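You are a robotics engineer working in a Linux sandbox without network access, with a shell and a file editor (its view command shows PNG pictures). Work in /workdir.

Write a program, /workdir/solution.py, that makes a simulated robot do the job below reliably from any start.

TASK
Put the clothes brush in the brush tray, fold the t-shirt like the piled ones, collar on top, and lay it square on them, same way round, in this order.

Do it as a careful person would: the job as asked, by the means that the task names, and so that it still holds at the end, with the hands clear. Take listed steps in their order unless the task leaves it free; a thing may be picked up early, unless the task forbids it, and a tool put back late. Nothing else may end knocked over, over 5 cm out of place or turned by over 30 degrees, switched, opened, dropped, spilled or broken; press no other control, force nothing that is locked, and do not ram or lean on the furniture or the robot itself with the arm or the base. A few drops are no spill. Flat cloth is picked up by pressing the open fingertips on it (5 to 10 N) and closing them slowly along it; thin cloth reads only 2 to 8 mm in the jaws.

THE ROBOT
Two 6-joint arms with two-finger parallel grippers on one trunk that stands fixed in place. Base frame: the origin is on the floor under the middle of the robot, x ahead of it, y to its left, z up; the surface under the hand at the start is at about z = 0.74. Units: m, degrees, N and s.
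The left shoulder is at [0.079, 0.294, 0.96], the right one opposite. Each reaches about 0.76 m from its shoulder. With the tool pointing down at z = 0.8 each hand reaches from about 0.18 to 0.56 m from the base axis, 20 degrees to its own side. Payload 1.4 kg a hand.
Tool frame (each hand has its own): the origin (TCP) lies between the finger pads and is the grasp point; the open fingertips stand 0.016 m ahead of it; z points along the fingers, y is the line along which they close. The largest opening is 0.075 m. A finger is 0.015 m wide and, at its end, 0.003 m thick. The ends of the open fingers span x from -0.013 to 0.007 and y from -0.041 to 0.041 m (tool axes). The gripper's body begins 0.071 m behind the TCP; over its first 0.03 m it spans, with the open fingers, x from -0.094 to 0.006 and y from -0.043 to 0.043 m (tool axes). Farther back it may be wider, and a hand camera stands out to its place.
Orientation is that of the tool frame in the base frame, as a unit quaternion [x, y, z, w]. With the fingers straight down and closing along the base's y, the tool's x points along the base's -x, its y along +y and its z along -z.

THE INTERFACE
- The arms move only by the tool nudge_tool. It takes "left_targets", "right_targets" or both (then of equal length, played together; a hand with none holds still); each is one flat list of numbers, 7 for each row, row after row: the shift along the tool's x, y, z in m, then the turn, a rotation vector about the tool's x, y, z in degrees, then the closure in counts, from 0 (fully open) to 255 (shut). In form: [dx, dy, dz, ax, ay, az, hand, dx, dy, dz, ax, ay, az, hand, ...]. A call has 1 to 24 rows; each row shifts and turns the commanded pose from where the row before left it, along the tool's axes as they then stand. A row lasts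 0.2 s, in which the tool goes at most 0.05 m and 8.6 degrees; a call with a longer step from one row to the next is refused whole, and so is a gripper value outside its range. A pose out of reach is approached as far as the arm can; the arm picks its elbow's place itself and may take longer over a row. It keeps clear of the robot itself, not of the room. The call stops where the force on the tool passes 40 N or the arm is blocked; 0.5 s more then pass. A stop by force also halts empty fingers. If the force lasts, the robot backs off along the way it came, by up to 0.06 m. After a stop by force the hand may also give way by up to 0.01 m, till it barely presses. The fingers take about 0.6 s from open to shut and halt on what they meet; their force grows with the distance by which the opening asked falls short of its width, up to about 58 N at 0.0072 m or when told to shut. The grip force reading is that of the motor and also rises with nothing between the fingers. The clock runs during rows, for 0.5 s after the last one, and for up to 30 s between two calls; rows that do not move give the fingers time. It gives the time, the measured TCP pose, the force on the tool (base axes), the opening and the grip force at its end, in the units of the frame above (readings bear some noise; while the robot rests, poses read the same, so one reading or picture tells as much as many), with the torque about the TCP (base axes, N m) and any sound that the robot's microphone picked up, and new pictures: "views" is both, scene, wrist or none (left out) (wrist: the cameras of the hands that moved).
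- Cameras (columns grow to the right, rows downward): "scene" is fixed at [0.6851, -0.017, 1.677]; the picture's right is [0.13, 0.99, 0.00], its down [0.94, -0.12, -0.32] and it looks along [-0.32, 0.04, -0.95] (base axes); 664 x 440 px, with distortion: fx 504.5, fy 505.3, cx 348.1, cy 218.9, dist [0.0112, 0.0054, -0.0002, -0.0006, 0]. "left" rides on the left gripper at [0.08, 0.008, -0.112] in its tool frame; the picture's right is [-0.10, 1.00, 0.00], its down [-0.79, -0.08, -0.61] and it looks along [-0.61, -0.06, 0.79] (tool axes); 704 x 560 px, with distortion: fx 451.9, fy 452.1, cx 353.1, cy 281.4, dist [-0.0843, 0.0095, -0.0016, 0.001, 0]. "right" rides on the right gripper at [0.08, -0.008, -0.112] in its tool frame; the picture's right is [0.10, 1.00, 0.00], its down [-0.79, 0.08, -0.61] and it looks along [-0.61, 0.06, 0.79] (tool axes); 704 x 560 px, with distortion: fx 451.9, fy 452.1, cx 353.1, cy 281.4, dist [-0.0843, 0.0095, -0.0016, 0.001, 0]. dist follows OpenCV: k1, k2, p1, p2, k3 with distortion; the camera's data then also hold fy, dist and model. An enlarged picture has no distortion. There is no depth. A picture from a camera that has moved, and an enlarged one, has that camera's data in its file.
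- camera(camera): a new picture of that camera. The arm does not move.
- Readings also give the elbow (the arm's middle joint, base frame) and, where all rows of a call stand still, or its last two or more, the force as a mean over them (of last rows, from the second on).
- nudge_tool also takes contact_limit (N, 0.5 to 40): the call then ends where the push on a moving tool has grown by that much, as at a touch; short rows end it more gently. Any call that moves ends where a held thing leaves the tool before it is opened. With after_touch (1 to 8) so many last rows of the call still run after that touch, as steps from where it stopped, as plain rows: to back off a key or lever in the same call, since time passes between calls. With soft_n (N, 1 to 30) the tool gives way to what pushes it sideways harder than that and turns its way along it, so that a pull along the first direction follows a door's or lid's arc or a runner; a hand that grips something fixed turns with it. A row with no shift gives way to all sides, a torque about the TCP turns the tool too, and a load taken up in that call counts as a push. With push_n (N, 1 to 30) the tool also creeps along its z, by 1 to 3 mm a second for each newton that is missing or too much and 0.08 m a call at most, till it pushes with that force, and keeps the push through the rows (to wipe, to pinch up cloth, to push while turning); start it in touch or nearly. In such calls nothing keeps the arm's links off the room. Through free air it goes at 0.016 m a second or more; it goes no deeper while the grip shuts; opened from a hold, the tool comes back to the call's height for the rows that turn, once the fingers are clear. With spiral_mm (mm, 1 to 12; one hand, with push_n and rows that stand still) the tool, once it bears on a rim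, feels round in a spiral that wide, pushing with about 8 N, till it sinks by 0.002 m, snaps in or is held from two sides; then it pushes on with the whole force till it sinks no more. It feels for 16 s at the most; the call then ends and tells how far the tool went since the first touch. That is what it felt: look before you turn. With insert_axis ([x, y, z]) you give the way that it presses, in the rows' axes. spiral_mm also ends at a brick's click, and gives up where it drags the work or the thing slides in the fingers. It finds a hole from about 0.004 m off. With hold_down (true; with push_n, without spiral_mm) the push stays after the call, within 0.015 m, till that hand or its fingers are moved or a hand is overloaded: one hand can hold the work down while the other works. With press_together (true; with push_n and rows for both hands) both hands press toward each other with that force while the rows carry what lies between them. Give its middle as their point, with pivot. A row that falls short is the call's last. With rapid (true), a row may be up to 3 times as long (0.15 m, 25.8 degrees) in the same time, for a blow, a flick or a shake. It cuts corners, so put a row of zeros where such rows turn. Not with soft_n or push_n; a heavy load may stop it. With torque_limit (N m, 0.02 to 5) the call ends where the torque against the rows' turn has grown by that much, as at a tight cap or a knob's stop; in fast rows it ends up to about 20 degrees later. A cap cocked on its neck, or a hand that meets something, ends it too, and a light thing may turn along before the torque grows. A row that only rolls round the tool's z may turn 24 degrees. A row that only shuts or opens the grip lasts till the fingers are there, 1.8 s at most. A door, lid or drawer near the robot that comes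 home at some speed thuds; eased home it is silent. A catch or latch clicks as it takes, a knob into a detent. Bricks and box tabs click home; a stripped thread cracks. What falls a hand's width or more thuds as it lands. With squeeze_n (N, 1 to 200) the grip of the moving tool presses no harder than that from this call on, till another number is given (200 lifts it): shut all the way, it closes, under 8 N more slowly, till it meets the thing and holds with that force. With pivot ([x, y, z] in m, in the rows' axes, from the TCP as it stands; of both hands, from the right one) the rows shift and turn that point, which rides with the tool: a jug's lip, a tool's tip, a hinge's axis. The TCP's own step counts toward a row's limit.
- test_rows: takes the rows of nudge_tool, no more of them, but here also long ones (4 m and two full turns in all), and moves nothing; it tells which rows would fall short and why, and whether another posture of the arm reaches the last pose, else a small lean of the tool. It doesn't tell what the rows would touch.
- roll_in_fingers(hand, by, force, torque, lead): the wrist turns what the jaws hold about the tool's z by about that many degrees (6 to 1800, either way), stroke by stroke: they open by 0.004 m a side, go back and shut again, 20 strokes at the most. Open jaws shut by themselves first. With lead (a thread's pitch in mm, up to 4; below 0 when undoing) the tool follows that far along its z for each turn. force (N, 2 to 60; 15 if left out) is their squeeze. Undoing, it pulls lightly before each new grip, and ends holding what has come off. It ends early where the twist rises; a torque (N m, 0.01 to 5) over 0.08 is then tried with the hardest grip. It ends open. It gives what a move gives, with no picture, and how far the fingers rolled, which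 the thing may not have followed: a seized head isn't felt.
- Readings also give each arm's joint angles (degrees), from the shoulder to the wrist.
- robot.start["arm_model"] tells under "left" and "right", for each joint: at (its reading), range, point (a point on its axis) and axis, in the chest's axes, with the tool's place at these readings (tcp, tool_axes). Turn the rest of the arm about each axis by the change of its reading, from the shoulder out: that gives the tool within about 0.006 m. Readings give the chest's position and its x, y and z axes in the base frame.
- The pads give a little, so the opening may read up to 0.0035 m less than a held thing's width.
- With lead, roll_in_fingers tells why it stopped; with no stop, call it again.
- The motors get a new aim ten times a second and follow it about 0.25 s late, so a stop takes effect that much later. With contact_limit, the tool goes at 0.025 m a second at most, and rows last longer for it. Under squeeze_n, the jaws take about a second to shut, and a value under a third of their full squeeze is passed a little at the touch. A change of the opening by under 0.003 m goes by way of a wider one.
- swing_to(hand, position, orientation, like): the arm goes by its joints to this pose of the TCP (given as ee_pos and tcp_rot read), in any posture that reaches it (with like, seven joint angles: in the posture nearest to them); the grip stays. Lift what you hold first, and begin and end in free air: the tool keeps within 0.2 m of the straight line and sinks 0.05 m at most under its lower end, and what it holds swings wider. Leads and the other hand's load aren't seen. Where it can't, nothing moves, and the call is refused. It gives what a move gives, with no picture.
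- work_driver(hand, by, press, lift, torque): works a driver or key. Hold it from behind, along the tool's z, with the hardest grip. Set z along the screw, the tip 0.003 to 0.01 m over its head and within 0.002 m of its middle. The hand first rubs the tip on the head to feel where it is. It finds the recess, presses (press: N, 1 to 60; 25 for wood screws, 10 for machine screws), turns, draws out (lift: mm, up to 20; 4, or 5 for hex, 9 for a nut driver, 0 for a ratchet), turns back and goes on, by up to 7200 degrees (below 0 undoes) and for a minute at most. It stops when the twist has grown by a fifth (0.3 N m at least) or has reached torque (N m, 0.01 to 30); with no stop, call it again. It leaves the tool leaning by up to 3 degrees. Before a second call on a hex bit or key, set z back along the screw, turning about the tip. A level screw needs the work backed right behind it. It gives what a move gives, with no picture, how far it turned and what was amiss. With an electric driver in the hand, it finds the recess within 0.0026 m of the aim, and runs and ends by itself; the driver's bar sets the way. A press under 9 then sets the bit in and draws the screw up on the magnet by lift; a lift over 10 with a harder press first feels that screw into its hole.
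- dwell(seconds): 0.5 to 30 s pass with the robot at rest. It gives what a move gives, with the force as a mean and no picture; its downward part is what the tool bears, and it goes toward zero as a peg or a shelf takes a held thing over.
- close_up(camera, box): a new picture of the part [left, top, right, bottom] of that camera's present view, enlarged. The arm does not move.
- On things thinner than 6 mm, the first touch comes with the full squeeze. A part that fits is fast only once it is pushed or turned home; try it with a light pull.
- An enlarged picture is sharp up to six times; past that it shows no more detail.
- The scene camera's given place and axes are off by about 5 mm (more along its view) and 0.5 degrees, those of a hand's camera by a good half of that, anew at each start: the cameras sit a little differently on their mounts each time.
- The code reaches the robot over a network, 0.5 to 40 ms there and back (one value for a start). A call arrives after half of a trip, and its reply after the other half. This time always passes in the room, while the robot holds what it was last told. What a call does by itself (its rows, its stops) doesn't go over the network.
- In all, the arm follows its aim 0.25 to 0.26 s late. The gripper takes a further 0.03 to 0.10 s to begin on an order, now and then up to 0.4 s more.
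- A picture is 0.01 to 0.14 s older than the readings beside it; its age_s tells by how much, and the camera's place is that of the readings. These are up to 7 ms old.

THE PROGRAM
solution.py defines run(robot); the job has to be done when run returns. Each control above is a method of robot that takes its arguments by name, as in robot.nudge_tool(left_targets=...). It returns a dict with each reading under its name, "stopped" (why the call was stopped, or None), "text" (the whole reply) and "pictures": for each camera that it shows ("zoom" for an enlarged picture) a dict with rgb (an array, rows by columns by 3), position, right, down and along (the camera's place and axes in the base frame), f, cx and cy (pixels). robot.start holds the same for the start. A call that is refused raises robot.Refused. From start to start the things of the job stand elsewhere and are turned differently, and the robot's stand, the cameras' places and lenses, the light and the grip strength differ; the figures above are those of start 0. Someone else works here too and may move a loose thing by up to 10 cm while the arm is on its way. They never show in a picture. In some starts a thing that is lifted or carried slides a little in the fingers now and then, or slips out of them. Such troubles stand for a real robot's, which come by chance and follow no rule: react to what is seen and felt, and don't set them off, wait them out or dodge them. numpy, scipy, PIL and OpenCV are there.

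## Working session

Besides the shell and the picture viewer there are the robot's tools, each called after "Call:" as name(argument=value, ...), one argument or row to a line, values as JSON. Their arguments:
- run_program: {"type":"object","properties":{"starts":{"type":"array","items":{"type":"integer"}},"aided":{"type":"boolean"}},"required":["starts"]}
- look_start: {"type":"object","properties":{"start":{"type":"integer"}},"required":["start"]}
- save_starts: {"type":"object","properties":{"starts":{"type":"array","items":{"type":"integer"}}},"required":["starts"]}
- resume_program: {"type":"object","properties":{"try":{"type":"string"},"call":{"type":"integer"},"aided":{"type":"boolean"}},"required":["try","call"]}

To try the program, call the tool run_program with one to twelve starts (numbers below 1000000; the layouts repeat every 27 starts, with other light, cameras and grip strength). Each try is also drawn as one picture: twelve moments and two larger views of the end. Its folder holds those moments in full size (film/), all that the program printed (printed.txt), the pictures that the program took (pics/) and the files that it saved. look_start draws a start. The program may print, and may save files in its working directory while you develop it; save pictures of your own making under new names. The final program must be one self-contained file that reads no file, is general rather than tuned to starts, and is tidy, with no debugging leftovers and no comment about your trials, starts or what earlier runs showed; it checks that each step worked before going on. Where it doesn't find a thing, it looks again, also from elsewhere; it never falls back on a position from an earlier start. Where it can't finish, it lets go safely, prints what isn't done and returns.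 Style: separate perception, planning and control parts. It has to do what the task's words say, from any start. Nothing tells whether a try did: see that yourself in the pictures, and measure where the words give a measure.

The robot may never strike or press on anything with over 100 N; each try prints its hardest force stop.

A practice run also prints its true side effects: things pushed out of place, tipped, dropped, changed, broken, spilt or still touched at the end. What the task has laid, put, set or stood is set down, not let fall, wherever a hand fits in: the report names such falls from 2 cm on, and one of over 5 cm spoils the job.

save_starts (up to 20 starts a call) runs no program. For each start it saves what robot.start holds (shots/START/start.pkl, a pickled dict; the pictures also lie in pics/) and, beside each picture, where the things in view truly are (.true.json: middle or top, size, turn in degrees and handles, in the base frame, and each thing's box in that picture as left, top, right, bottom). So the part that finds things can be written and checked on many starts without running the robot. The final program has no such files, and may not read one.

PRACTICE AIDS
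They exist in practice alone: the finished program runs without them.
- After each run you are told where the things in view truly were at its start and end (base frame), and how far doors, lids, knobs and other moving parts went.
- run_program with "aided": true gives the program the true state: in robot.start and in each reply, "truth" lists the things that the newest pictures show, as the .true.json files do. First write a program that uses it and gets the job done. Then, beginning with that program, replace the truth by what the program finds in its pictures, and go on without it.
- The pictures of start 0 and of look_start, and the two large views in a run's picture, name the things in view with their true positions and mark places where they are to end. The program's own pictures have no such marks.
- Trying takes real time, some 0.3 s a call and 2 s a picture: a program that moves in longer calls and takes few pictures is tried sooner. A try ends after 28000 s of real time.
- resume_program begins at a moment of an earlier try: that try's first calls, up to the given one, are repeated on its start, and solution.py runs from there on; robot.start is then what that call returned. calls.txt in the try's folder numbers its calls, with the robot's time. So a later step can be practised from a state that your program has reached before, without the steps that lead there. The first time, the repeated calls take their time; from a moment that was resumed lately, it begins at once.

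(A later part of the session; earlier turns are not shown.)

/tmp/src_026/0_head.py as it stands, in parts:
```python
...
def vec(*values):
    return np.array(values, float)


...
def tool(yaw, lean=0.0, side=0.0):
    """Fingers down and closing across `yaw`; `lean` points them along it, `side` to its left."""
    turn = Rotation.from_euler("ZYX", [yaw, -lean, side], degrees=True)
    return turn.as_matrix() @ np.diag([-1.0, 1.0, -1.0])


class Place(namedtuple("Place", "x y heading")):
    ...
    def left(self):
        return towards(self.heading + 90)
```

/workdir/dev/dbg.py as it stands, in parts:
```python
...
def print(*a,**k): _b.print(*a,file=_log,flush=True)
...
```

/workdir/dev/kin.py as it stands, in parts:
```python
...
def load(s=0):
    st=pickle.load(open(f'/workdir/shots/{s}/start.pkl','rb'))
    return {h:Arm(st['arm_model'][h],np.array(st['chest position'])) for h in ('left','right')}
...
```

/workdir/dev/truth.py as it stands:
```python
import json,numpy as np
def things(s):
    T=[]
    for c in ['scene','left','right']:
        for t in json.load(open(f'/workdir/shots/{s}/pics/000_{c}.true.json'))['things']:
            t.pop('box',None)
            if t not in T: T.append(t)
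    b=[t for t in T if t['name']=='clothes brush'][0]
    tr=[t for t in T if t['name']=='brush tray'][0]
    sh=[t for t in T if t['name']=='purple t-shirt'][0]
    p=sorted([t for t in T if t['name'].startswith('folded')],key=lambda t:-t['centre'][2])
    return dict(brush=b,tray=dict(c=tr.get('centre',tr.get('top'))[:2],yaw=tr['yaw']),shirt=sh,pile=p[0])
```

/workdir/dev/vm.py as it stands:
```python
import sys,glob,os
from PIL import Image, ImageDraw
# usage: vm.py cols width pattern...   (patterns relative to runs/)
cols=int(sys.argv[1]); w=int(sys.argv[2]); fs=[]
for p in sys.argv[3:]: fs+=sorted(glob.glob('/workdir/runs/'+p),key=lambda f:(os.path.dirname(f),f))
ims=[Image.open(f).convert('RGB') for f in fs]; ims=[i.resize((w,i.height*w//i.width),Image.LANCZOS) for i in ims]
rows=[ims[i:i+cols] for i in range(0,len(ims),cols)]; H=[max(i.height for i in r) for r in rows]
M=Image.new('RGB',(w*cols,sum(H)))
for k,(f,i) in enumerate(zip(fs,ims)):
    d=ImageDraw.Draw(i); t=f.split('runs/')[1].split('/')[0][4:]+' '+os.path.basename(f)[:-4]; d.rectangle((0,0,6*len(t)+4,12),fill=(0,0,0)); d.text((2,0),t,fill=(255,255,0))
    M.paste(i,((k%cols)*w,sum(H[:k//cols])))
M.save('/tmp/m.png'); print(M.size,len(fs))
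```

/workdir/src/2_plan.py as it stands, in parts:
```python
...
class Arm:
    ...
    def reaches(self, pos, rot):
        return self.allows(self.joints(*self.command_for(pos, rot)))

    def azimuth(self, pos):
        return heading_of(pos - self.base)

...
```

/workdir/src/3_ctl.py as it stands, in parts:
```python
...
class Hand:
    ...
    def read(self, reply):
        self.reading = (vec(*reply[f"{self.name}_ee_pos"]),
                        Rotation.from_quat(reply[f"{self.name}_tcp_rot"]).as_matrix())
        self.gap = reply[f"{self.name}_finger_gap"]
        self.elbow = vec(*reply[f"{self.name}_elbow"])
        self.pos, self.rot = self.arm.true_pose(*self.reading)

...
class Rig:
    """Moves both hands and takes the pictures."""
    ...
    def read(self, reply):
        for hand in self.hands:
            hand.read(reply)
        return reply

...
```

```bash
cd /workdir; ls runs/027_start0 | head -80; grep -v '^$' runs/027_start0/log.txt | cut -c1-220 | head -150
```

```text
calls.txt
film
film.png
log.txt
pics
printed.txt
solution.py
state59.pkl
state60.pkl
state77.pkl
state86.pkl
v060_scene.jpg
v060_scene.pkl
v064_left.jpg
v064_left.pkl
v065_right.jpg
v065_right.pkl
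v070_scene.jpg
v070_scene.pkl
v077_scene.jpg
v077_scene.pkl
v078_scene.jpg
v078_scene.pkl
v086_scene.jpg
v086_scene.pkl
v087_scene.jpg
v087_scene.pkl
v091_left.jpg
v091_left.pkl
v092_right.jpg
v092_right.pkl
v097_scene.jpg
v097_scene.pkl
v104_scene.jpg
v104_scene.pkl
===== tuck_sides [] after call 59
[60] cam scene <observe<measure_strip<tuck_sides
        TRUE clothes brush {'centre': [0.603, -0.196, 0.761], 'yaw': 69.0, 'tilt': 0}
        TRUE purple t-shirt {'centre': [0.474, 0.242, 0.747], 'corners': [[0.687, 0.334, 0.749], [0.218, 0.351, 0.756], [0.218, 0.143, 0.757], [0.69, 0.145, 0.745]], 'top_z': 0.768, 'neck': [0.695, 0.24, 0.742]}
        TRUE folded purple t-shirt {'centre': [0.334, -0.216, 0.792], 'yaw': -90.0, 'tilt': 0}
     patch 10952 unseen 0
      measure_strip (0.215 0.246 -0.6) L [109, 106, 104, 104, 99, 101, 96] R [103, 103, 102, 102, 101, 99, 98]
===== fold_hem [] after call 60
[61] swing <fly<pinch<fold_hem t=63.1 real=3 
       l [0.307 0.351 0.893] e[ 5 -2 -3] a2 F[-5 -1  0] gap 0.0279
[62] swing <fly<pinch<fold_hem t=65.0 real=4 
       r [0.295 0.139 0.9  ] e[ 2 -1  1] a2 F[-7 -7 -2] gap 0.0577
[63] nudge <pinch<fold_hem<experiment t=66.9 real=9 
       l [0.234 0.345 0.797] e[-3 -2  3] a1 F[0 0 0] gap 0.035
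       r [0.235 0.148 0.798] e[ 1 -3  3] a1 F[1 1 1] gap 0.0348
[64] cam left <sharpen<pinch<fold_hem
      sharpen left edge [0.229 0.352 0.74 ] moved 4 mm, hold [ -4. -30.  -7.]
[65] cam right <sharpen<pinch<fold_hem
      sharpen right edge [0.227 0.144 0.74 ] moved 2 mm, hold [  2. -25.  10.]
[66] nudge <pinch<fold_hem<experiment t=68.0 real=18 
       l [0.235 0.344 0.773] e[-4 -1  2] a1 F[-2  1  1] gap 0.035
       r [0.233 0.151 0.776] e[ 0 -3  3] a1 F[-4 -6  4] gap 0.0348
[67] nudge <pinch<fold_hem<experiment t=68.9 real=25 
       l [0.236 0.343 0.762] e[-4 -1  2] a1 F[-3  0  2] gap 0.035
       r [0.233 0.153 0.771] e[-1 -1 11] a1 F[-2 -7 10] gap 0.0346
[68] nudge <press<pinch<fold_hem t=71.5 real=50 
       l [0.229 0.334 0.757] e[-11  -1  -2] a4 F[ 1  1 10] gap 0.0049
       r [0.23  0.164 0.772] e[-3  1 11] a2 F[-2 -7  8] gap 0.0083
[69] nudge <carry_edge<fold_hem<experiment t=74.2 real=78 
       l [0.27  0.334 1.027] e[ -1  -1 -13] a1 F[ 0  0 -1] gap 0.0047
       r [0.267 0.166 1.028] e[ -2   4 -12] a1 F[ 0 -2 -2] gap 0.0077
[70] cam scene <fold_hem<experiment
        TRUE purple t-shirt {'centre': [0.358, 0.245, 0.857], 'corners': [[0.489, 0.332, 0.747], [0.258, 0.333, 1.013], [0.255, 0.167, 1.007], [0.491, 0.144, 0.744]], 'top_z': 1.048, 'neck': [0.495, 0.238, 0.742]}
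[71] nudge <carry_edge<fold_hem<experiment t=77.0 real=109 
       l [0.47  0.326 0.778] e[-12  -3 -17] a3 F[-2  0  2] gap 0.0047
       r [0.47  0.159 0.783] e[-10  -2 -12] a2 F[0 1 2] gap 0.0049
[72] nudge <set_gap<release<fold_hem t=78.1 real=123 
       l [0.479 0.326 0.781] e[ -2  -2 -14] a1 F[1 1 1] gap 0.0274
       r [0.477 0.161 0.785] e[ -2   1 -10] a1 F[-6 -8  1] gap 0.0278
[73] nudge <rise<release<fold_hem t=79.0 real=137 
       l [0.488 0.326 0.854] e[  7  -3 -11] a2 F[ 0  0 -2] gap 0.0274
       r [0.483 0.164 0.851] e[  4   4 -14] a2 F[ 0  1 -2] gap 0.0278
[74] nudge <rise<park<release t=79.7 real=150 
       l [0.483 0.325 0.866] e[  2  -3 -14] a1 F[ 0  0 -4] gap 0.0274
       r [0.477 0.157 0.861] e[ -3  -3 -19] a2 F[6 8 0] gap 0.0278
[75] swing <fly<park<release t=81.0 real=152 
       l [0.244 0.545 0.949] e[ 4  5 -1] a2 F[ 0  1 -1] gap 0.0274
[76] swing <fly<park<release t=82.9 real=154 
       r [ 0.24  -0.543  0.949] e[ 0 -3 -1] a1 F[ 2 -3  1] gap 0.0278
[77] cam scene <observe<measure_packet<fold_hem
        TRUE purple t-shirt {'centre': [0.45, 0.243, 0.757], 'corners': [[0.547, 0.337, 0.78], [0.361, 0.337, 0.767], [0.366, 0.147, 0.762], [0.551, 0.146, 0.773]], 'top_z': 0.8, 'neck': [0.533, 0.245, 0.742]}
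     patch 4474 unseen 0
      rectangle (0.451 0.251 3.8) 0.205 x 0.224
===== stack_shirt [] after call 77
[78] cam scene <locate<stack_shirt<experiment
     fit PILE (0.335 -0.215 0.0) -> (0.335 -0.215 0.0) 0.89
[79] swing <fly<spin_packet<stack_shirt t=84.3 real=158 
       l [0.451 0.25  0.886] e[ 0 -1  1] a3 F[-5  0 -1] gap 0.0274
[80] nudge <spin_packet<stack_shirt<experiment t=85.4 real=161 
       l [0.446 0.252 0.778] e[-5  0  3] a1 F[0 0 1] gap 0.0598
[81] nudge <press<spin_packet<stack_shirt t=86.7 real=174 
       l [0.451 0.252 0.771] e[ 0  1 -4] a1 F[-1 -1  2] gap 0.0598
[82] nudge <press<spin_packet<stack_shirt t=92.0 real=284 
       l [0.361 0.107 0.766] e[ 4 13 -5] a4 F[1 2 9] gap 0.0597
[83] nudge <press<spin_packet<stack_shirt t=93.1 real=310 
       l [0.353 0.086 0.767] e[ 8 11 -4] a5 F[3 0 9] gap 0.0597
[84] nudge <rise<park<spin_packet t=94.2 real=334 
       l [0.352 0.073 0.875] e[ 7 -2 -5] a2 F[ 1  0 -1] gap 0.0598
[85] swing <fly<park<spin_packet t=96.1 real=344 
       l [0.239 0.544 0.95 ] e[-1  4  0] a2 F[2 2 2] gap 0.0598
[86] cam scene <observe<measure_packet<spin_packet
        TRUE purple t-shirt {'centre': [0.342, 0.086, 0.756], 'corners': [[0.412, 0.194, 0.76], [0.227, 0.168, 0.767], [0.264, -0.026, 0.773], [0.445, 0.007, 0.767]], 'top_z': 0.795, 'neck': [0.264, 0.073, 0.742]}
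     patch 4672 unseen 0
      rectangle (0.329 0.085 191.0) 0.214 x 0.222
===== lay_packet [] after call 86
[87] cam scene <observe<measure_packet<lay_packet
     patch 4672 unseen 0
      rectangle (0.329 0.085 190.6) 0.214 x 0.222
[88] swing <fly<pinch<lay_packet t=97.5 real=348 
       l [0.45  0.215 0.903] e[1 2 1] a2 F[-5  0 -1] gap 0.0598
[89] swing <fly<pinch<lay_packet t=99.2 real=350 
       r [ 0.491 -0.005  0.903] e[3 0 1] a1 F[-7 -3 -2] gap 0.0278
[90] nudge <pinch<lay_packet<stack_shirt t=100.3 real=351 
       l [0.404 0.187 0.814] e[-6  4  5] a2 F[-2  1  1] gap 0.0451
       r [0.437 0.023 0.812] e[-2  3  2] a1 F[-7 -4 -1] gap 0.0448
[91] cam left <sharpen<pinch<lay_packet
        TRUE brush tray {'centre': [0.613, -0.196, 0.752], 'yaw': -108.0, 'tilt': 0}
      sharpen left edge [0.42  0.179 0.74 ] moved -1 mm, hold [-74.  22. -13.]
[92] cam right <sharpen<pinch<lay_packet
      sharpen right edge [0.446 0.028 0.74 ] moved -1 mm, hold [96. 22. 13.]
[93] nudge <pinch<lay_packet<stack_shirt t=101.9 real=369 
       l [0.415 0.183 0.774] e[-1  3  1] a1 F[-4  1  2] gap 0.0451
       r [0.438 0.018 0.778] e[-3  1  3] a1 F[-5 -3  2] gap 0.0448
[94] nudge <pinch<lay_packet<stack_shirt t=102.8 real=382 
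       l [0.414 0.184 0.766] e[1 3 2] a1 F[0 1 2] gap 0.0451
       r [0.44  0.02  0.768] e[-3  0  5] a1 F[-8 -5  4] gap 0.0448
[95] nudge <press<pinch<lay_packet t=105.3 real=441 
       l [0.399 0.176 0.76 ] e[ 2 -2 -4] a1 F[4 1 7] gap 0.0072
       r [0.429 0.021 0.768] e[2 3 5] a1 F[7 2 9] gap 0.0078
[96] nudge <carry_edge<lay_packet<stack_shirt t=107.4 real=485 
       l [0.393 0.174 1.036] e[10 -3 -1] a2 F[-3  1 -2] gap 0.0069
       r [0.422 0.013 1.028] e[ 7  1 -8] a2 F[ 1  0 -3] gap 0.0075
[97] cam scene <lay_packet<stack_shirt<experiment
        TRUE purple t-shirt {'centre': [0.408, 0.099, 0.93], 'corners': [[0.397, 0.211, 0.764], [0.362, 0.201, 0.826], [0.394, -0.002, 0.946], [0.438, 0.011, 0.969]], 'top_z': 1.042, 'neck': [0.435, 0.108, 0.847]}
     fit PILE (0.335 -0.215 0.0) -> (0.335 -0.215 0.3) 0.90
     fit PILE (0.335 -0.215 0.0) -> (0.335 -0.215 0.0) 0.91
[98] nudge <carry_edge<lay_packet<stack_shirt t=109.8 real=545 
       l [ 0.441 -0.133  1.043] e[-1  2 -3] a1 F[-5  4 -2] gap 0.0069
       r [ 0.446 -0.3    1.04 ] e[ 4  2 -6] a1 F[-6  1 -2] gap 0.0075
[99] nudge <carry_edge<lay_packet<stack_shirt t=112.4 real=609 
       l [ 0.258 -0.133  0.836] e[3 1 0] a1 F[ 2 -4  4] gap 0.0068
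       r [ 0.258 -0.296  0.832] e[ 3  6 -5] a2 F[ 1  2 12] gap 0.0078
[100] nudge <set_gap<release<lay_packet t=114.3 real=663 
       l [ 0.258 -0.134  0.837] e[3 0 0] a2 F[0 0 1] gap 0.0278
       r [ 0.252 -0.296  0.831] e[-4  6 -5] a3 F[ 0  1 10] gap 0.0273
[101] nudge <rise<release<lay_packet t=115.4 real=688 
       l [ 0.255 -0.137  0.902] e[ 0 -3 -4] a1 F[ 0  1 -2] gap 0.028
       r [ 0.262 -0.302  0.897] e[ 7  0 -9] a1 F[ 0  2 -2] gap 0.0276
[102] swing <fly<park<release t=117.4 real=696 
       l [0.242 0.541 0.95 ] e[2 1 0] a1 F[2 3 0] gap 0.028
[103] swing <fly<park<release t=118.7 real=698 
       r [ 0.24 -0.54  0.95] e[0 0 0] a4 F[-3  4 -2] gap 0.0276
[104] cam scene <observe<lay_packet<stack_shirt
        TRUE purple t-shirt {'centre': [0.329, -0.212, 0.815], 'corners': [[0.443, -0.092, 0.757], [0.24, -0.118, 0.821], [0.239, -0.317, 0.818], [0.429, -0.283, 0.828]], 'top_z': 0.838, 'neck': [0.418, -0.223, 0.827]}
     patch 5377 unseen 0
```

```bash
cd /workdir; python3 dev/vm.py 2 760 '027_start0/v070*.jpg' '027_start0/v077*.jpg' '027_start0/v086*.jpg' '027_start0/v104*.jpg'
```

```text
(1520, 1006) 4
```

View /tmp/m.png

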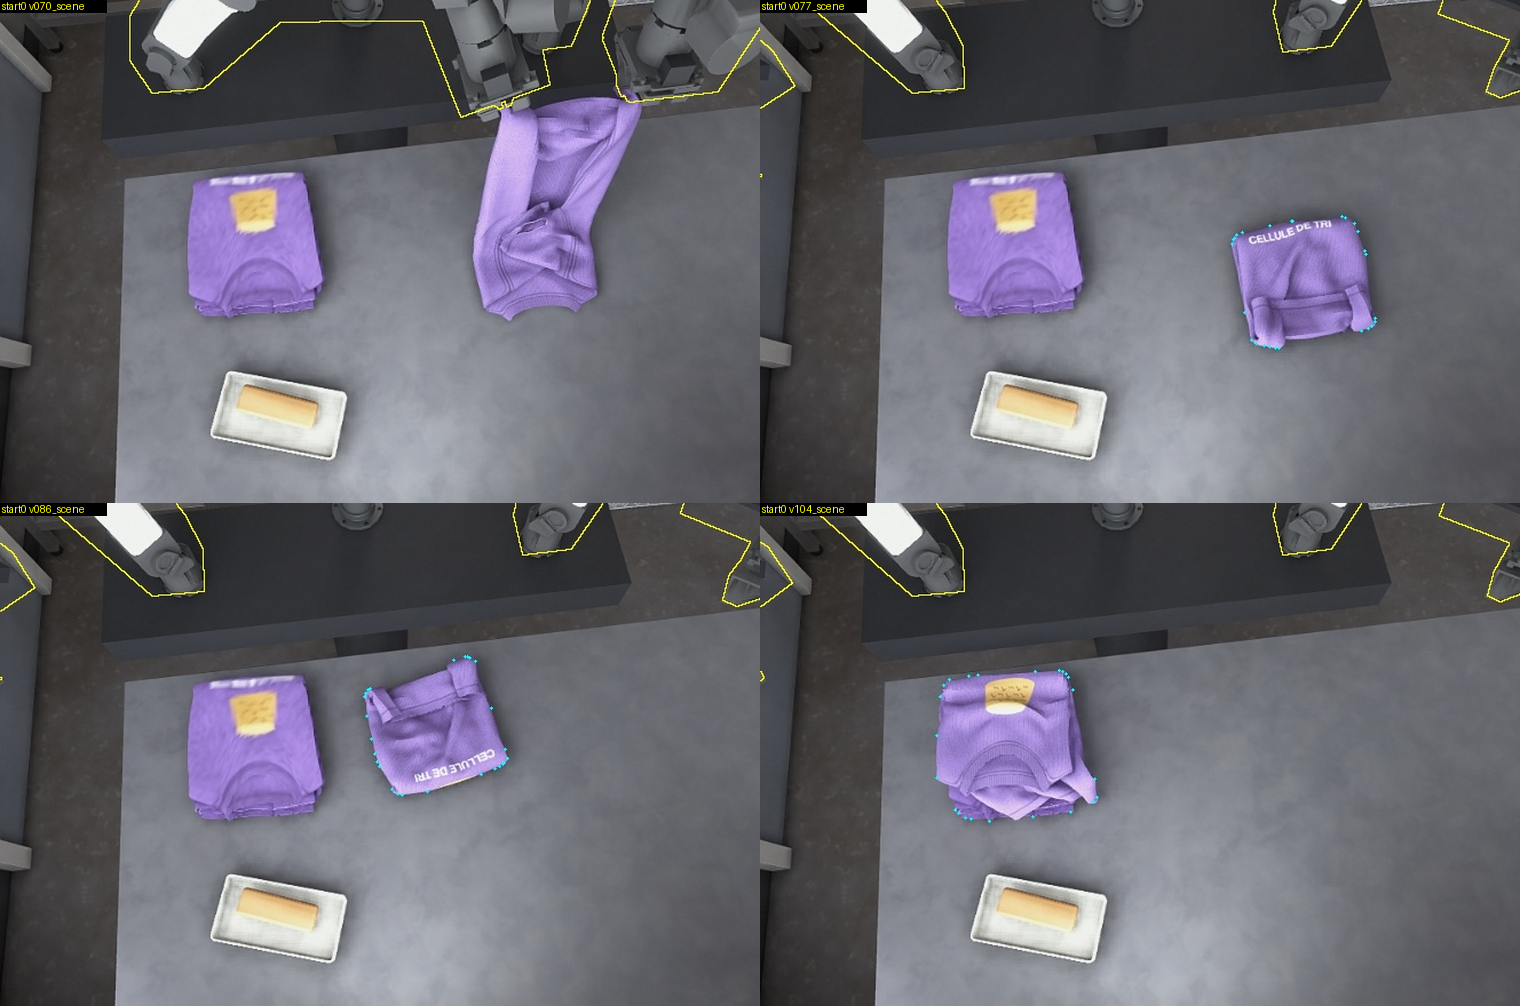

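```bash
cd /workdir; cat dev/off.py | head -60; diff /tmp/src_026/2_plan.py src/2_plan.py; diff /tmp/src_026/4_job.py src/4_job.py; diff /tmp/src_026/3_ctl.py src/3_ctl.py; cat /tmp/x.py
```

```text
import sys,time,pickle,glob,os; sys.path.insert(0,'/workdir/dev')
exec(''.join(open(f).read() for f in sorted(glob.glob('/workdir/src/[0-9]_*.py'))))
from truth import things
np.set_printoptions(precision=3,suppress=True,linewidth=200,legacy='1.25')
Place.__repr__=lambda s:'(%.3f %.3f %.1f)'%tuple(s)
def loadview(f):
    d=pickle.load(open(f,'rb')); v=View(d['picture'],d.get('corr',np.eye(4)),[]); sh=v.maps['cloth'].shape
    hid=np.unpackbits(d['hidden'])[:sh[0]*sh[1]].reshape(sh).astype(bool)
    for m in v.maps.values(): m[hid]=np.nan
    v.d=d; v.start=int(f.split('_start')[1].split('/')[0]); v.name=f.split('runs/')[1][:-4]
    t=things(v.start%27); oc=np.array(t['shirt']['own_corners'])
    v.true=dict(SHIRT=Place(*(oc[0]+oc[1])[:2]/2,0),BRUSH=Place(*t['brush']['centre'][:2],t['brush']['yaw']),TRAY=Place(*t['tray']['c'],t['tray']['yaw']),PILE=Place(*t['pile']['centre'][:2],t['pile']['yaw']+90))
    for o in d['truth'] or []:
        if o['name']=='clothes brush': v.true['BRUSH']=Place(*o['centre'][:2],o['yaw']); v.bz=o['centre'][2]
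        if o['name']=='brush tray': v.true['TRAY']=Place(*o.get('centre',o.get('top'))[:2],o['yaw'])
    return v
def startview(s):
    st=pickle.load(open(f'/workdir/shots/{s}/start.pkl','rb'))
    class R: start=st
    rig=Rig(R); v=View(st['pictures']['scene'],np.eye(4),[p for h in rig.hands for p in h.gripper_parts()+h.arm_parts()])
    t=things(s); oc=np.array(t['shirt']['own_corners']); v.name='shot%d'%s
    v.true=dict(SHIRT=Place(*(oc[0]+oc[1])[:2]/2,0),BRUSH=Place(*t['brush']['centre'][:2],t['brush']['yaw']),TRAY=Place(*t['tray']['c'],t['tray']['yaw']),PILE=Place(*t['pile']['centre'][:2],t['pile']['yaw']+90))
    return v
def err(p,t,per=180): return '%4.0f %4.0f %4.0f'%((p.x-t.x)*1e3,(p.y-t.y)*1e3,wrapped(p.heading-t.heading,per))
177c177
< HEM_PINCH = Style(0.035, 0.012, 10, 0.7, 0.008)
---
> HEM_PINCH = Style(0.035, 0.007, 6, 0.5, 0.008)
200c200
<     return tool(yaw, np.interp(tip[0], (0.235, 0.32), (-28, 0)))
---
>     return tool(yaw, np.interp(tip[0], (0.22, 0.32), (-33, 0)))
230,231c230,231
<     way = 2 * (half - HALF_WIDTH) + 0.015
<     tip = shirt.at(0.032 if at_hem else ahead, side * (half - 0.015 - way), TABLE + 0.015)
---
>     way = 1.4 * (half - HALF_WIDTH) + 0.005
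>     tip = shirt.at(min(ahead, 0.042) if at_hem else ahead, side * (half - 0.015 - way), TABLE + 0.015)
241,242c241,242
< def paired_path(arm, side, left, stations):
<     """One hand's part in carrying a cross edge through stations (place, distance ahead, height)."""
---
> def paired_path(arm, left, stations, rot_at):
>     """One hand's part in carrying an edge through stations (place, distance ahead, height)."""
246c246
<         path.append(Waypoint(pos, arm.within_reach(pos, facing(side, place.heading))))
---
>         path.append(Waypoint(pos, arm.within_reach(pos, rot_at(pos, place.heading))))
247a248,252
> 
> 
> def trailing(pos, heading):
>     """How a hand holds a side of the hem: it leans on as it goes, as the cloth turns over."""
>     return tool(heading, np.interp(pos[0], (0.27, 0.5), (-15, 35)))
214,218c214,220
<                 half = patch.extent(shirt.at(0.03), hand.side * shirt.left)
<                 inside = shirt.at(0.1, hand.side * np.clip(half - 0.02, 0.075, 0.095))
<                 edge = inside - patch.extent(inside, -shirt.ahead) * shirt.ahead
<                 pinches[hand] = Pinch.plan(hand.arm, edge, shirt.ahead,
<                                            facing(hand.side, shirt.heading), HEM_PINCH)
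---
>                 outward = hand.side * shirt.left
>                 half = patch.extent(shirt.at(0.04), outward)
>                 corner = 0.1 - patch.extent(shirt.at(0.1) + (half - 0.015) * outward, -shirt.ahead)
>                 inside = shirt.at(max(corner + 0.02, 0.228 - shirt.x))
>                 edge = inside + patch.extent(inside, outward) * outward
>                 pinches[hand] = Pinch.plan(hand.arm, edge, -outward,
>                                            clear_of_stand(edge, shirt.heading), HEM_PINCH)
225,227c227,229
<         lift = 0.255 - shirt.x
<         self.carry_edge(lefts, [(shirt, lift, z) for z in (0.86, 0.96, 1.04)])
<         neck = lift + 0.275
---
>         lift = 0.27 - shirt.x
>         self.carry_edge(lefts, [(shirt, lift, z) for z in (0.86, 0.96, 1.04)], trailing)
>         neck = lift + 0.26
234c236
<                                 (shirt, neck - 0.095, 0.85), (shirt, neck - 0.015, 0.795)])
---
>                                 (shirt, neck - 0.095, 0.85), (shirt, neck - 0.015, 0.795)], trailing)
241c243
<     def carry_edge(self, lefts, stations):
---
>     def carry_edge(self, lefts, stations, rot_at=None):
243c245
<         paths = {hand: paired_path(hand.arm, hand.side, left, stations)
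---
>         paths = {hand: paired_path(hand.arm, left, stations, rot_at or (lambda pos, heading: facing(hand.side, heading)))
32c32
<         return target + (self.aim.pos - self.pos) * vec(0.8, 0.8, 1.0)
---
>         return target + np.clip(0.8 * (self.aim.pos - self.pos), -0.012, 0.012)
177,179c177,179
<         self.move({hand: [Waypoint(hand.allowing_for_lag(pinch.tcp + lift * UP))
<                           for lift in (0.012 + pinch.style.thickness, 0.003)]
<                    for hand, pinch in pinches.items()}, step=0.02)
---
>         for lift in (0.018, 0.006):
>             self.move({hand: [Waypoint(hand.allowing_for_lag(pinch.tcp + lift * UP))]
>                        for hand, pinch in pinches.items()}, step=0.008)
182c182
<             paths[hand] = [Waypoint()] * 4 + [
---
>             paths[hand] = [Waypoint()] * 5 + [
def experiment(robot):
    job=_resume(robot,'026_start0',59); job.fold_hem(job.tuck_sides()); job.stack_shirt()
```

```bash
cd /workdir; cp -r src /tmp/src_027; cat > /tmp/q.py <<'E'
exec(open('/workdir/dev/off.py').read())
st=pickle.load(open('/workdir/shots/0/start.pkl','rb'))
class R: start=st
rig=Rig(R); arm=rig.left.arm
print(arm.base)
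for y in (0.14,0.24):
  for x in (0.56,0.6,0.64,0.68,0.70,0.72,0.74):
    p=vec(x,y,0.762); out=[]
    for lean in range(0,75,5):
        if arm.reaches(p,tool(arm.azimuth(p),lean)): out.append(lean)
    print(x,y,out[:1],out[-1:])
E
python3 /tmp/q.py; grep -n "measure_strip\|purple t-shirt {'centre': \[0.[45]" runs/026_start{4,13}/log.txt | cut -c1-260
```

```text
[0.06  0.3   0.919]
0.56 0.14 [15] [70]
0.6 0.14 [20] [70]
0.64 0.14 [30] [70]
0.68 0.14 [40] [70]
0.7 0.14 [45] [70]
0.72 0.14 [50] [70]
0.74 0.14 [60] [70]
0.56 0.24 [10] [70]
0.6 0.24 [20] [70]
0.64 0.24 [25] [70]
0.68 0.24 [35] [70]
0.7 0.24 [40] [70]
0.72 0.24 [45] [70]
0.74 0.24 [55] [70]
runs/026_start4/log.txt:7:        TRUE purple t-shirt {'centre': [0.519, 0.19, 0.742], 'corners': [[0.646, 0.465, 0.743], [0.259, 0.372, 0.743], [0.259, 0.008, 0.742], [0.646, -0.085, 0.743]], 'top_z': 0.747, 'neck': [0.743, 0.19, 0.742]}
runs/026_start4/log.txt:56:        TRUE purple t-shirt {'centre': [0.519, 0.19, 0.742], 'corners': [[0.646, 0.465, 0.742], [0.259, 0.372, 0.742], [0.259, 0.008, 0.742], [0.646, -0.085, 0.742]], 'top_z': 0.746, 'neck': [0.743, 0.19, 0.742]}
runs/026_start4/log.txt:106:        TRUE purple t-shirt {'centre': [0.524, 0.204, 0.744], 'corners': [[0.65, 0.449, 0.742], [0.268, 0.361, 0.742], [0.266, 0.062, 0.754], [0.734, 0.071, 0.747]], 'top_z': 0.774, 'neck': [0.745, 0.175, 0.742]}
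runs/026_start4/log.txt:129:[60] cam scene <observe<measure_strip<tuck_sides
runs/026_start4/log.txt:130:        TRUE purple t-shirt {'centre': [0.527, 0.182, 0.747], 'corners': [[0.74, 0.282, 0.744], [0.315, 0.354, 0.742], [0.27, 0.065, 0.753], [0.738, 0.081, 0.746]], 'top_z': 0.782, 'neck': [0.746, 0.186, 0.742]}
runs/026_start4/log.txt:132:      measure_strip (0.267 0.184 -0.6) L [110, 164, 152, 114, 100, 104, 105] R [120, 120, 120, 116, 109, 102, 101]
runs/026_start4/log.txt:153:[71] cam scene <observe<measure_strip<tuck_sides
runs/026_start4/log.txt:154:        TRUE purple t-shirt {'centre': [0.525, 0.177, 0.747], 'corners': [[0.74, 0.283, 0.744], [0.264, 0.267, 0.742], [0.269, 0.062, 0.753], [0.738, 0.082, 0.746]], 'top_z': 0.782, 'neck': [0.746, 0.186, 0.742]}
runs/026_start4/log.txt:156:      measure_strip (0.264 0.185 -0.6) L [80, 89, 93, 96, 101, 105, 106] R [123, 123, 119, 116, 111, 104, 100]
runs/026_start4/log.txt:177:[82] cam scene <observe<measure_strip<tuck_sides
runs/026_start4/log.txt:178:        TRUE purple t-shirt {'centre': [0.515, 0.178, 0.748], 'corners': [[0.731, 0.275, 0.745], [0.255, 0.262, 0.742], [0.268, 0.111, 0.753], [0.724, 0.074, 0.747]], 'top_z': 0.783, 'neck': [0.735, 0.179, 0.742]}
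runs/026_start4/log.txt:180:      measure_strip (0.259 0.181 -0.6) L [85, 91, 94, 98, 102, 103, 104] R [70, 73, 79, 84, 98, 106, 105]
runs/026_start4/log.txt:212:[95] cam scene <observe<measure_strip<fold_hem
runs/026_start4/log.txt:213:        TRUE purple t-shirt {'centre': [0.515, 0.178, 0.748], 'corners': [[0.731, 0.275, 0.745], [0.256, 0.262, 0.742], [0.269, 0.112, 0.752], [0.724, 0.074, 0.747]], 'top_z': 0.783, 'neck': [0.735, 0.179, 0.742]}
runs/026_start4/log.txt:215:      measure_strip (0.259 0.182 -0.6) L [81, 90, 93, 97, 101, 102, 103] R [71, 71, 80, 85, 99, 104, 103]
runs/026_start4/log.txt:246:[108] cam scene <observe<measure_strip<fold_hem
runs/026_start4/log.txt:247:        TRUE purple t-shirt {'centre': [0.515, 0.178, 0.748], 'corners': [[0.731, 0.275, 0.745], [0.26, 0.264, 0.742], [0.268, 0.113, 0.752], [0.724, 0.074, 0.746]], 'top_z': 0.783, 'neck': [0.735, 0.179, 0.742]}
runs/026_start4/log.txt:249:      measure_strip (0.260 0.181 -0.6) L [82, 94, 97, 98, 102, 103, 104] R [71, 70, 79, 84, 101, 103, 105]
runs/026_start4/log.txt:280:[121] cam scene <observe<measure_strip<fold_hem
runs/026_start4/log.txt:281:        TRUE purple t-shirt {'centre': [0.515, 0.178, 0.748], 'corners': [[0.731, 0.275, 0.744], [0.261, 0.264, 0.742], [0.268, 0.114, 0.752], [0.724, 0.074, 0.746]], 'top_z': 0.783, 'neck': [0.735, 0.179, 0.742]}
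runs/026_start4/log.txt:283:      measure_strip (0.260 0.181 -0.6) L [80, 93, 96, 100, 101, 105, 103] R [69, 71, 77, 85, 99, 104, 106]
runs/026_start4/log.txt:314:[134] cam scene <observe<measure_strip<fold_hem
runs/026_start4/log.txt:315:        TRUE purple t-shirt {'centre': [0.515, 0.178, 0.748], 'corners': [[0.731, 0.275, 0.744], [0.26, 0.263, 0.742], [0.268, 0.117, 0.746], [0.724, 0.074, 0.746]], 'top_z': 0.783, 'neck': [0.735, 0.179, 0.742]}
runs/026_start4/log.txt:317:      measure_strip (0.258 0.181 -0.6) L [78, 90, 97, 101, 102, 106, 104] R [68, 71, 79, 85, 98, 103, 105]
runs/026_start13/log.txt:7:        TRUE purple t-shirt {'centre': [0.469, 0.14, 0.742], 'corners': [[0.596, 0.415, 0.743], [0.209, 0.322, 0.743], [0.209, -0.042, 0.742], [0.596, -0.135, 0.743]], 'top_z': 0.747, 'neck': [0.693, 0.14, 0.742]}
runs/026_start13/log.txt:56:        TRUE purple t-shirt {'centre': [0.469, 0.14, 0.742], 'corners': [[0.596, 0.414, 0.742], [0.209, 0.322, 0.742], [0.209, -0.042, 0.742], [0.596, -0.135, 0.742]], 'top_z': 0.746, 'neck': [0.692, 0.14, 0.742]}
runs/026_start13/log.txt:105:        TRUE purple t-shirt {'centre': [0.473, 0.156, 0.745], 'corners': [[0.602, 0.397, 0.742], [0.219, 0.31, 0.742], [0.216, 0.019, 0.752], [0.707, 0.062, 0.749]], 'top_z': 0.776, 'neck': [0.695, 0.121, 0.742]}
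runs/026_start13/log.txt:128:[60] cam scene <observe<measure_strip<tuck_sides
runs/026_start13/log.txt:129:        TRUE purple t-shirt {'centre': [0.473, 0.136, 0.748], 'corners': [[0.688, 0.228, 0.75], [0.226, 0.26, 0.753], [0.219, 0.02, 0.752], [0.71, 0.076, 0.75]], 'top_z': 0.778, 'neck': [0.696, 0.134, 0.742]}
runs/026_start13/log.txt:131:      measure_strip (0.213 0.145 -0.6) L [123, 129, 109, 106, 101, 103, 97] R [122, 122, 119, 112, 111, 101, 97]
runs/026_start13/log.txt:152:[71] cam scene <observe<measure_strip<tuck_sides
runs/026_start13/log.txt:153:        TRUE purple t-shirt {'centre': [0.459, 0.139, 0.748], 'corners': [[0.673, 0.237, 0.752], [0.206, 0.231, 0.753], [0.207, 0.017, 0.751], [0.699, 0.086, 0.751]], 'top_z': 0.778, 'neck': [0.683, 0.144, 0.742]}
runs/026_start13/log.txt:155:      measure_strip (0.199 0.153 -0.6) L [82, 82, 86, 93, 97, 104, 96] R [133, 133, 129, 123, 112, 102, 95]
runs/026_start13/log.txt:176:[82] cam scene <observe<measure_strip<tuck_sides
runs/026_start13/log.txt:177:        TRUE purple t-shirt {'centre': [0.447, 0.141, 0.749], 'corners': [[0.663, 0.227, 0.751], [0.191, 0.23, 0.752], [0.203, 0.057, 0.747], [0.683, 0.075, 0.751]], 'top_z': 0.778, 'neck': [0.67, 0.134, 0.742]}
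runs/026_start13/log.txt:179:      measure_strip (0.191 0.149 -0.6) L [88, 91, 94, 98, 99, 100, 92] R [88, 88, 88, 93, 98, 100, 99]
runs/026_start13/log.txt:208:[94] cam scene <observe<measure_strip<fold_hem
runs/026_start13/log.txt:210:      measure_strip (0.191 0.150 -0.6) L [86, 90, 93, 97, 101, 102, 91] R [90, 90, 86, 94, 99, 101, 97]
runs/026_start13/log.txt:238:[106] cam scene <observe<measure_strip<fold_hem
runs/026_start13/log.txt:240:      measure_strip (0.189 0.150 -0.6) L [87, 90, 94, 98, 99, 100, 92] R [89, 89, 88, 94, 98, 100, 99]
runs/026_start13/log.txt:268:[118] cam scene <observe<measure_strip<fold_hem
runs/026_start13/log.txt:270:      measure_strip (0.189 0.149 -0.6) L [87, 90, 94, 98, 102, 103, 92] R [86, 89, 88, 94, 98, 100, 99]
runs/026_start13/log.txt:298:[130] cam scene <observe<measure_strip<fold_hem
runs/026_start13/log.txt:300:      measure_strip (0.190 0.150 -0.6) L [87, 90, 93, 97, 101, 102, 91] R [89, 89, 89, 94, 99, 101, 100]
```

```bash
cd /workdir; ls runs/026_start4/*.jpg runs/026_start13/*.jpg | grep scene | tr '\n' ' '; python3 dev/vm.py 3 560 '026_start4/v060*.jpg' '026_start4/v071*.jpg' '026_start4/v082*.jpg' '026_start13/v060*.jpg' '026_start13/v071*.jpg' '026_start13/v082*.jpg'
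```

```text
runs/026_start13/v003_scene.jpg runs/026_start13/v004_scene.jpg runs/026_start13/v019_scene.jpg runs/026_start13/v020_scene.jpg runs/026_start13/v021_scene.jpg runs/026_start13/v028_scene.jpg runs/026_start13/v030_scene.jpg runs/026_start13/v036_scene.jpg runs/026_start13/v037_scene.jpg runs/026_start13/v038_scene.jpg runs/026_start13/v049_scene.jpg runs/026_start13/v060_scene.jpg runs/026_start13/v071_scene.jpg runs/026_start13/v082_scene.jpg runs/026_start13/v094_scene.jpg runs/026_start13/v106_scene.jpg runs/026_start13/v118_scene.jpg runs/026_start13/v130_scene.jpg runs/026_start4/v003_scene.jpg runs/026_start4/v004_scene.jpg runs/026_start4/v019_scene.jpg runs/026_start4/v020_scene.jpg runs/026_start4/v021_scene.jpg runs/026_start4/v028_scene.jpg runs/026_start4/v030_scene.jpg runs/026_start4/v036_scene.jpg runs/026_start4/v037_scene.jpg runs/026_start4/v038_scene.jpg runs/026_start4/v049_scene.jpg runs/026_start4/v060_scene.jpg runs/026_start4/v071_scene.jpg runs/026_start4/v082_scene.jpg runs/026_start4/v095_scene.jpg runs/026_start4/v108_scene.jpg runs/026_start4/v121_scene.jpg runs/026_start4/v134_scene.jpg (1680, 742) 6
```

View /tmp/m.png

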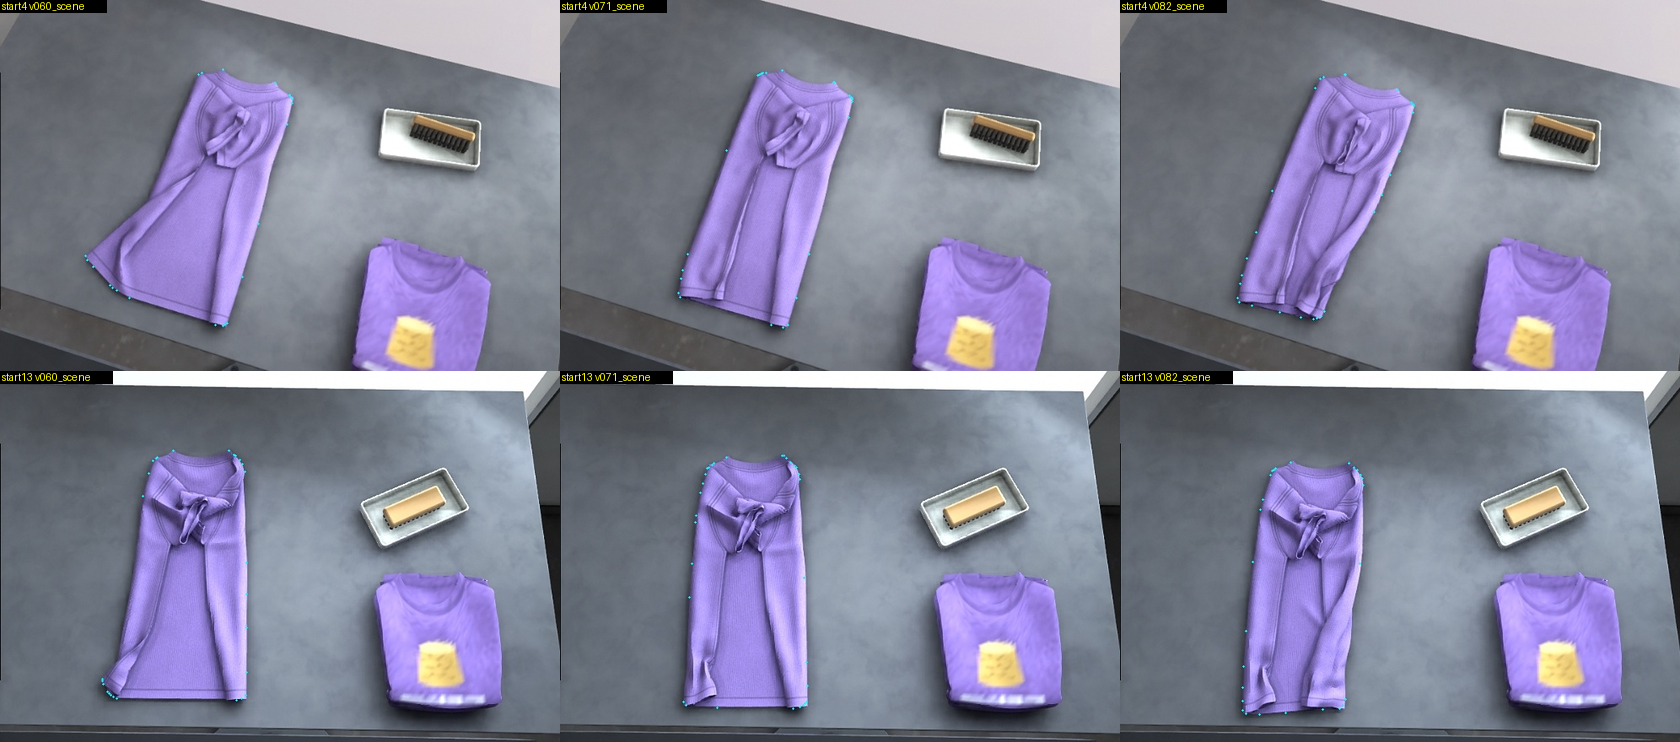

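```bash
cd /workdir; sed -n 178,246p runs/026_start4/log.txt | cut -c1-200
```

```text
        TRUE purple t-shirt {'centre': [0.515, 0.178, 0.748], 'corners': [[0.731, 0.275, 0.745], [0.255, 0.262, 0.742], [0.268, 0.111, 0.753], [0.724, 0.074, 0.747]], 'top_z': 0.783, 'neck': [0.735, 0
     patch 10295 unseen 0
      measure_strip (0.259 0.181 -0.6) L [85, 91, 94, 98, 102, 103, 104] R [70, 73, 79, 84, 98, 106, 105]
===== fold_hem [] after call 82
[83] swing <fly<pinch<fold_hem t=110.7 real=669 
       l [0.272 0.294 0.9  ] e[-6  4 -1] a4 F[2 0 1] gap 0.0286
[84] swing <fly<pinch<fold_hem t=112.7 real=672 
       r [0.291 0.07  0.901] e[-1 -3  0] a1 F[-3 -4 -1] gap 0.0579
[85] nudge <pinch<fold_hem<fold_shirt t=114.4 real=674 
       l [0.257 0.264 0.793] e[-2  1 -2] a1 F[0 1 1] gap 0.0354
       r [0.275 0.101 0.798] e[1 1 2] a1 F[-1 -2  2] gap 0.0346
[86] cam left <sharpen<pinch<fold_hem
      sharpen left edge [0.262 0.256 0.74 ] moved 6 mm, hold [-95.  23.  11.]
[87] cam right <sharpen<pinch<fold_hem
      sharpen right edge [0.271 0.106 0.74 ] moved 0 mm, hold [ 94.  23. -11.]
[88] nudge <pinch<fold_hem<fold_shirt t=116.0 real=682 stopped in row 3 (right hand): the force on the tool passed its limit at 40 N (the readings are from after the stop); the commanded pose is now t
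       l [0.257 0.262 0.764] e[-9  0  1] a2 F[ 1 -1 -4] gap 0.0354
       r [0.271 0.097 0.763] e[-2 -1  4] a1 F[1 1 3] gap 0.0342 stops so far: 1, the hardest at 40 N stopped in row 3 (right hand): the force on the tool passed its limit at 40 N (the readings are fro
[89] nudge <press<pinch<fold_hem t=118.3 real=697 
       l [0.267 0.262 0.761] e[-2  0 -3] a1 F[-2  0  2] gap 0.0
       r [0.28  0.096 0.759] e[-4 -1 -4] a1 F[-5 -4  5] gap 0.0 stops so far: 1, the hardest at 40 N
[90] nudge <set_gap<release<pinch t=119.5 real=704 
       l [0.274 0.261 0.763] e[ 4 -1  2] a1 F[0 1 7] gap 0.0278
       r [0.289 0.098 0.762] e[5 1 3] a1 F[ 0 -2  7] gap 0.0278 stops so far: 1, the hardest at 40 N
[91] nudge <rise<release<pinch t=120.5 real=709 
       l [0.275 0.261 0.832] e[ 5 -1  1] a1 F[-1  0 -3] gap 0.0281
       r [0.288 0.1   0.825] e[ 5  3 -6] a1 F[ 0  0 -4] gap 0.028 stops so far: 1, the hardest at 40 N
[92] nudge <rise<park<release t=121.5 real=710 
       l [0.276 0.259 0.88 ] e[ 6 -3  0] a1 F[ 0  1 -2] gap 0.0281
       r [0.288 0.102 0.876] e[ 4  5 -4] a1 F[ 0  0 -2] gap 0.028 stops so far: 1, the hardest at 40 N
[93] swing <fly<park<release t=122.9 real=711 
       l [0.243 0.542 0.95 ] e[3 2 0] a3 F[-2 -4 -1] gap 0.0281 stops so far: 1, the hardest at 40 N
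[94] swing <fly<park<release t=124.9 real=715 
       r [ 0.241 -0.543  0.95 ] e[ 1 -3  0] a1 F[ 2 -4  1] gap 0.028 stops so far: 1, the hardest at 40 N
[95] cam scene <observe<measure_strip<fold_hem
        TRUE purple t-shirt {'centre': [0.515, 0.178, 0.748], 'corners': [[0.731, 0.275, 0.745], [0.256, 0.262, 0.742], [0.269, 0.112, 0.752], [0.724, 0.074, 0.747]], 'top_z': 0.783, 'neck': [0.735, 0
     patch 10279 unseen 0
      measure_strip (0.259 0.182 -0.6) L [81, 90, 93, 97, 101, 102, 103] R [71, 71, 80, 85, 99, 104, 103]
[96] swing <fly<pinch<fold_hem t=126.3 real=717 
       l [0.273 0.294 0.9  ] e[-6  4 -1] a4 F[1 0 1] gap 0.0281 stops so far: 1, the hardest at 40 N
[97] swing <fly<pinch<fold_hem t=128.3 real=719 
       r [0.288 0.069 0.901] e[-2 -4  0] a1 F[-3 -4  0] gap 0.028 stops so far: 1, the hardest at 40 N
[98] nudge <pinch<fold_hem<fold_shirt t=130.0 real=720 
       l [0.261 0.262 0.797] e[ 1 -1  2] a1 F[1 1 0] gap 0.0349
       r [0.269 0.098 0.795] e[-2 -2  0] a1 F[1 1 2] gap 0.0347 stops so far: 1, the hardest at 40 N
[99] cam left <sharpen<pinch<fold_hem
      sharpen left edge [0.261 0.257 0.74 ] moved 5 mm, hold [-95.  23.  11.]
[100] cam right <sharpen<pinch<fold_hem
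      sharpen right edge [0.269 0.106 0.74 ] moved 0 mm, hold [ 94.  23. -11.]
[101] nudge <pinch<fold_hem<fold_shirt t=131.4 real=729 stopped in row 2 (left hand): the force on the tool passed its limit at 45 N (the readings are from after the stop); the commanded pose is now t
       l [0.252 0.262 0.762] e[-11  -1   3] a3 F[-2  1 12] gap 0.0349
       r [0.27  0.097 0.763] e[-4 -5  2] a1 F[-1  0  2] gap 0.0347 stops so far: 2, the hardest at 45 N stopped in row 2 (left hand): the force on the tool passed its limit at 45 N (the readings are f
[102] nudge <press<pinch<fold_hem t=133.8 real=742 
       l [0.262 0.262 0.761] e[-2  0 -1] a0 F[-2 -2  3] gap 0.0
       r [0.279 0.095 0.759] e[-3 -2 -4] a1 F[-4 -6  5] gap 0.0004 stops so far: 2, the hardest at 45 N
[103] nudge <set_gap<release<pinch t=134.9 real=751 
       l [0.263 0.262 0.762] e[-1  0  0] a1 F[0 0 1] gap 0.0279
       r [0.287 0.097 0.762] e[5 1 3] a1 F[-1 -6  6] gap 0.0282 stops so far: 2, the hardest at 45 N
[104] nudge <rise<release<pinch t=135.9 real=757 
       l [0.276 0.262 0.834] e[12  0  3] a3 F[-1 -1 -1] gap 0.0279
       r [0.286 0.102 0.829] e[ 5  5 -2] a2 F[1 2 0] gap 0.0281 stops so far: 2, the hardest at 45 N
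[105] nudge <rise<park<release t=136.8 real=758 
       l [0.271 0.261 0.882] e[ 7 -1  2] a2 F[ 0  1 -1] gap 0.0279
       r [0.286 0.1   0.877] e[ 4  4 -3] a1 F[ 0  1 -1] gap 0.0281 stops so far: 2, the hardest at 45 N
[106] swing <fly<park<release t=138.2 real=759 
       l [0.242 0.542 0.95 ] e[2 2 0] a3 F[-3 -2 -2] gap 0.0279 stops so far: 2, the hardest at 45 N
[107] swing <fly<park<release t=140.3 real=761 
       r [ 0.242 -0.542  0.949] e[ 2 -2 -1] a1 F[ 2 -3  2] gap 0.0281 stops so far: 2, the hardest at 45 N
[108] cam scene <observe<measure_strip<fold_hem
```

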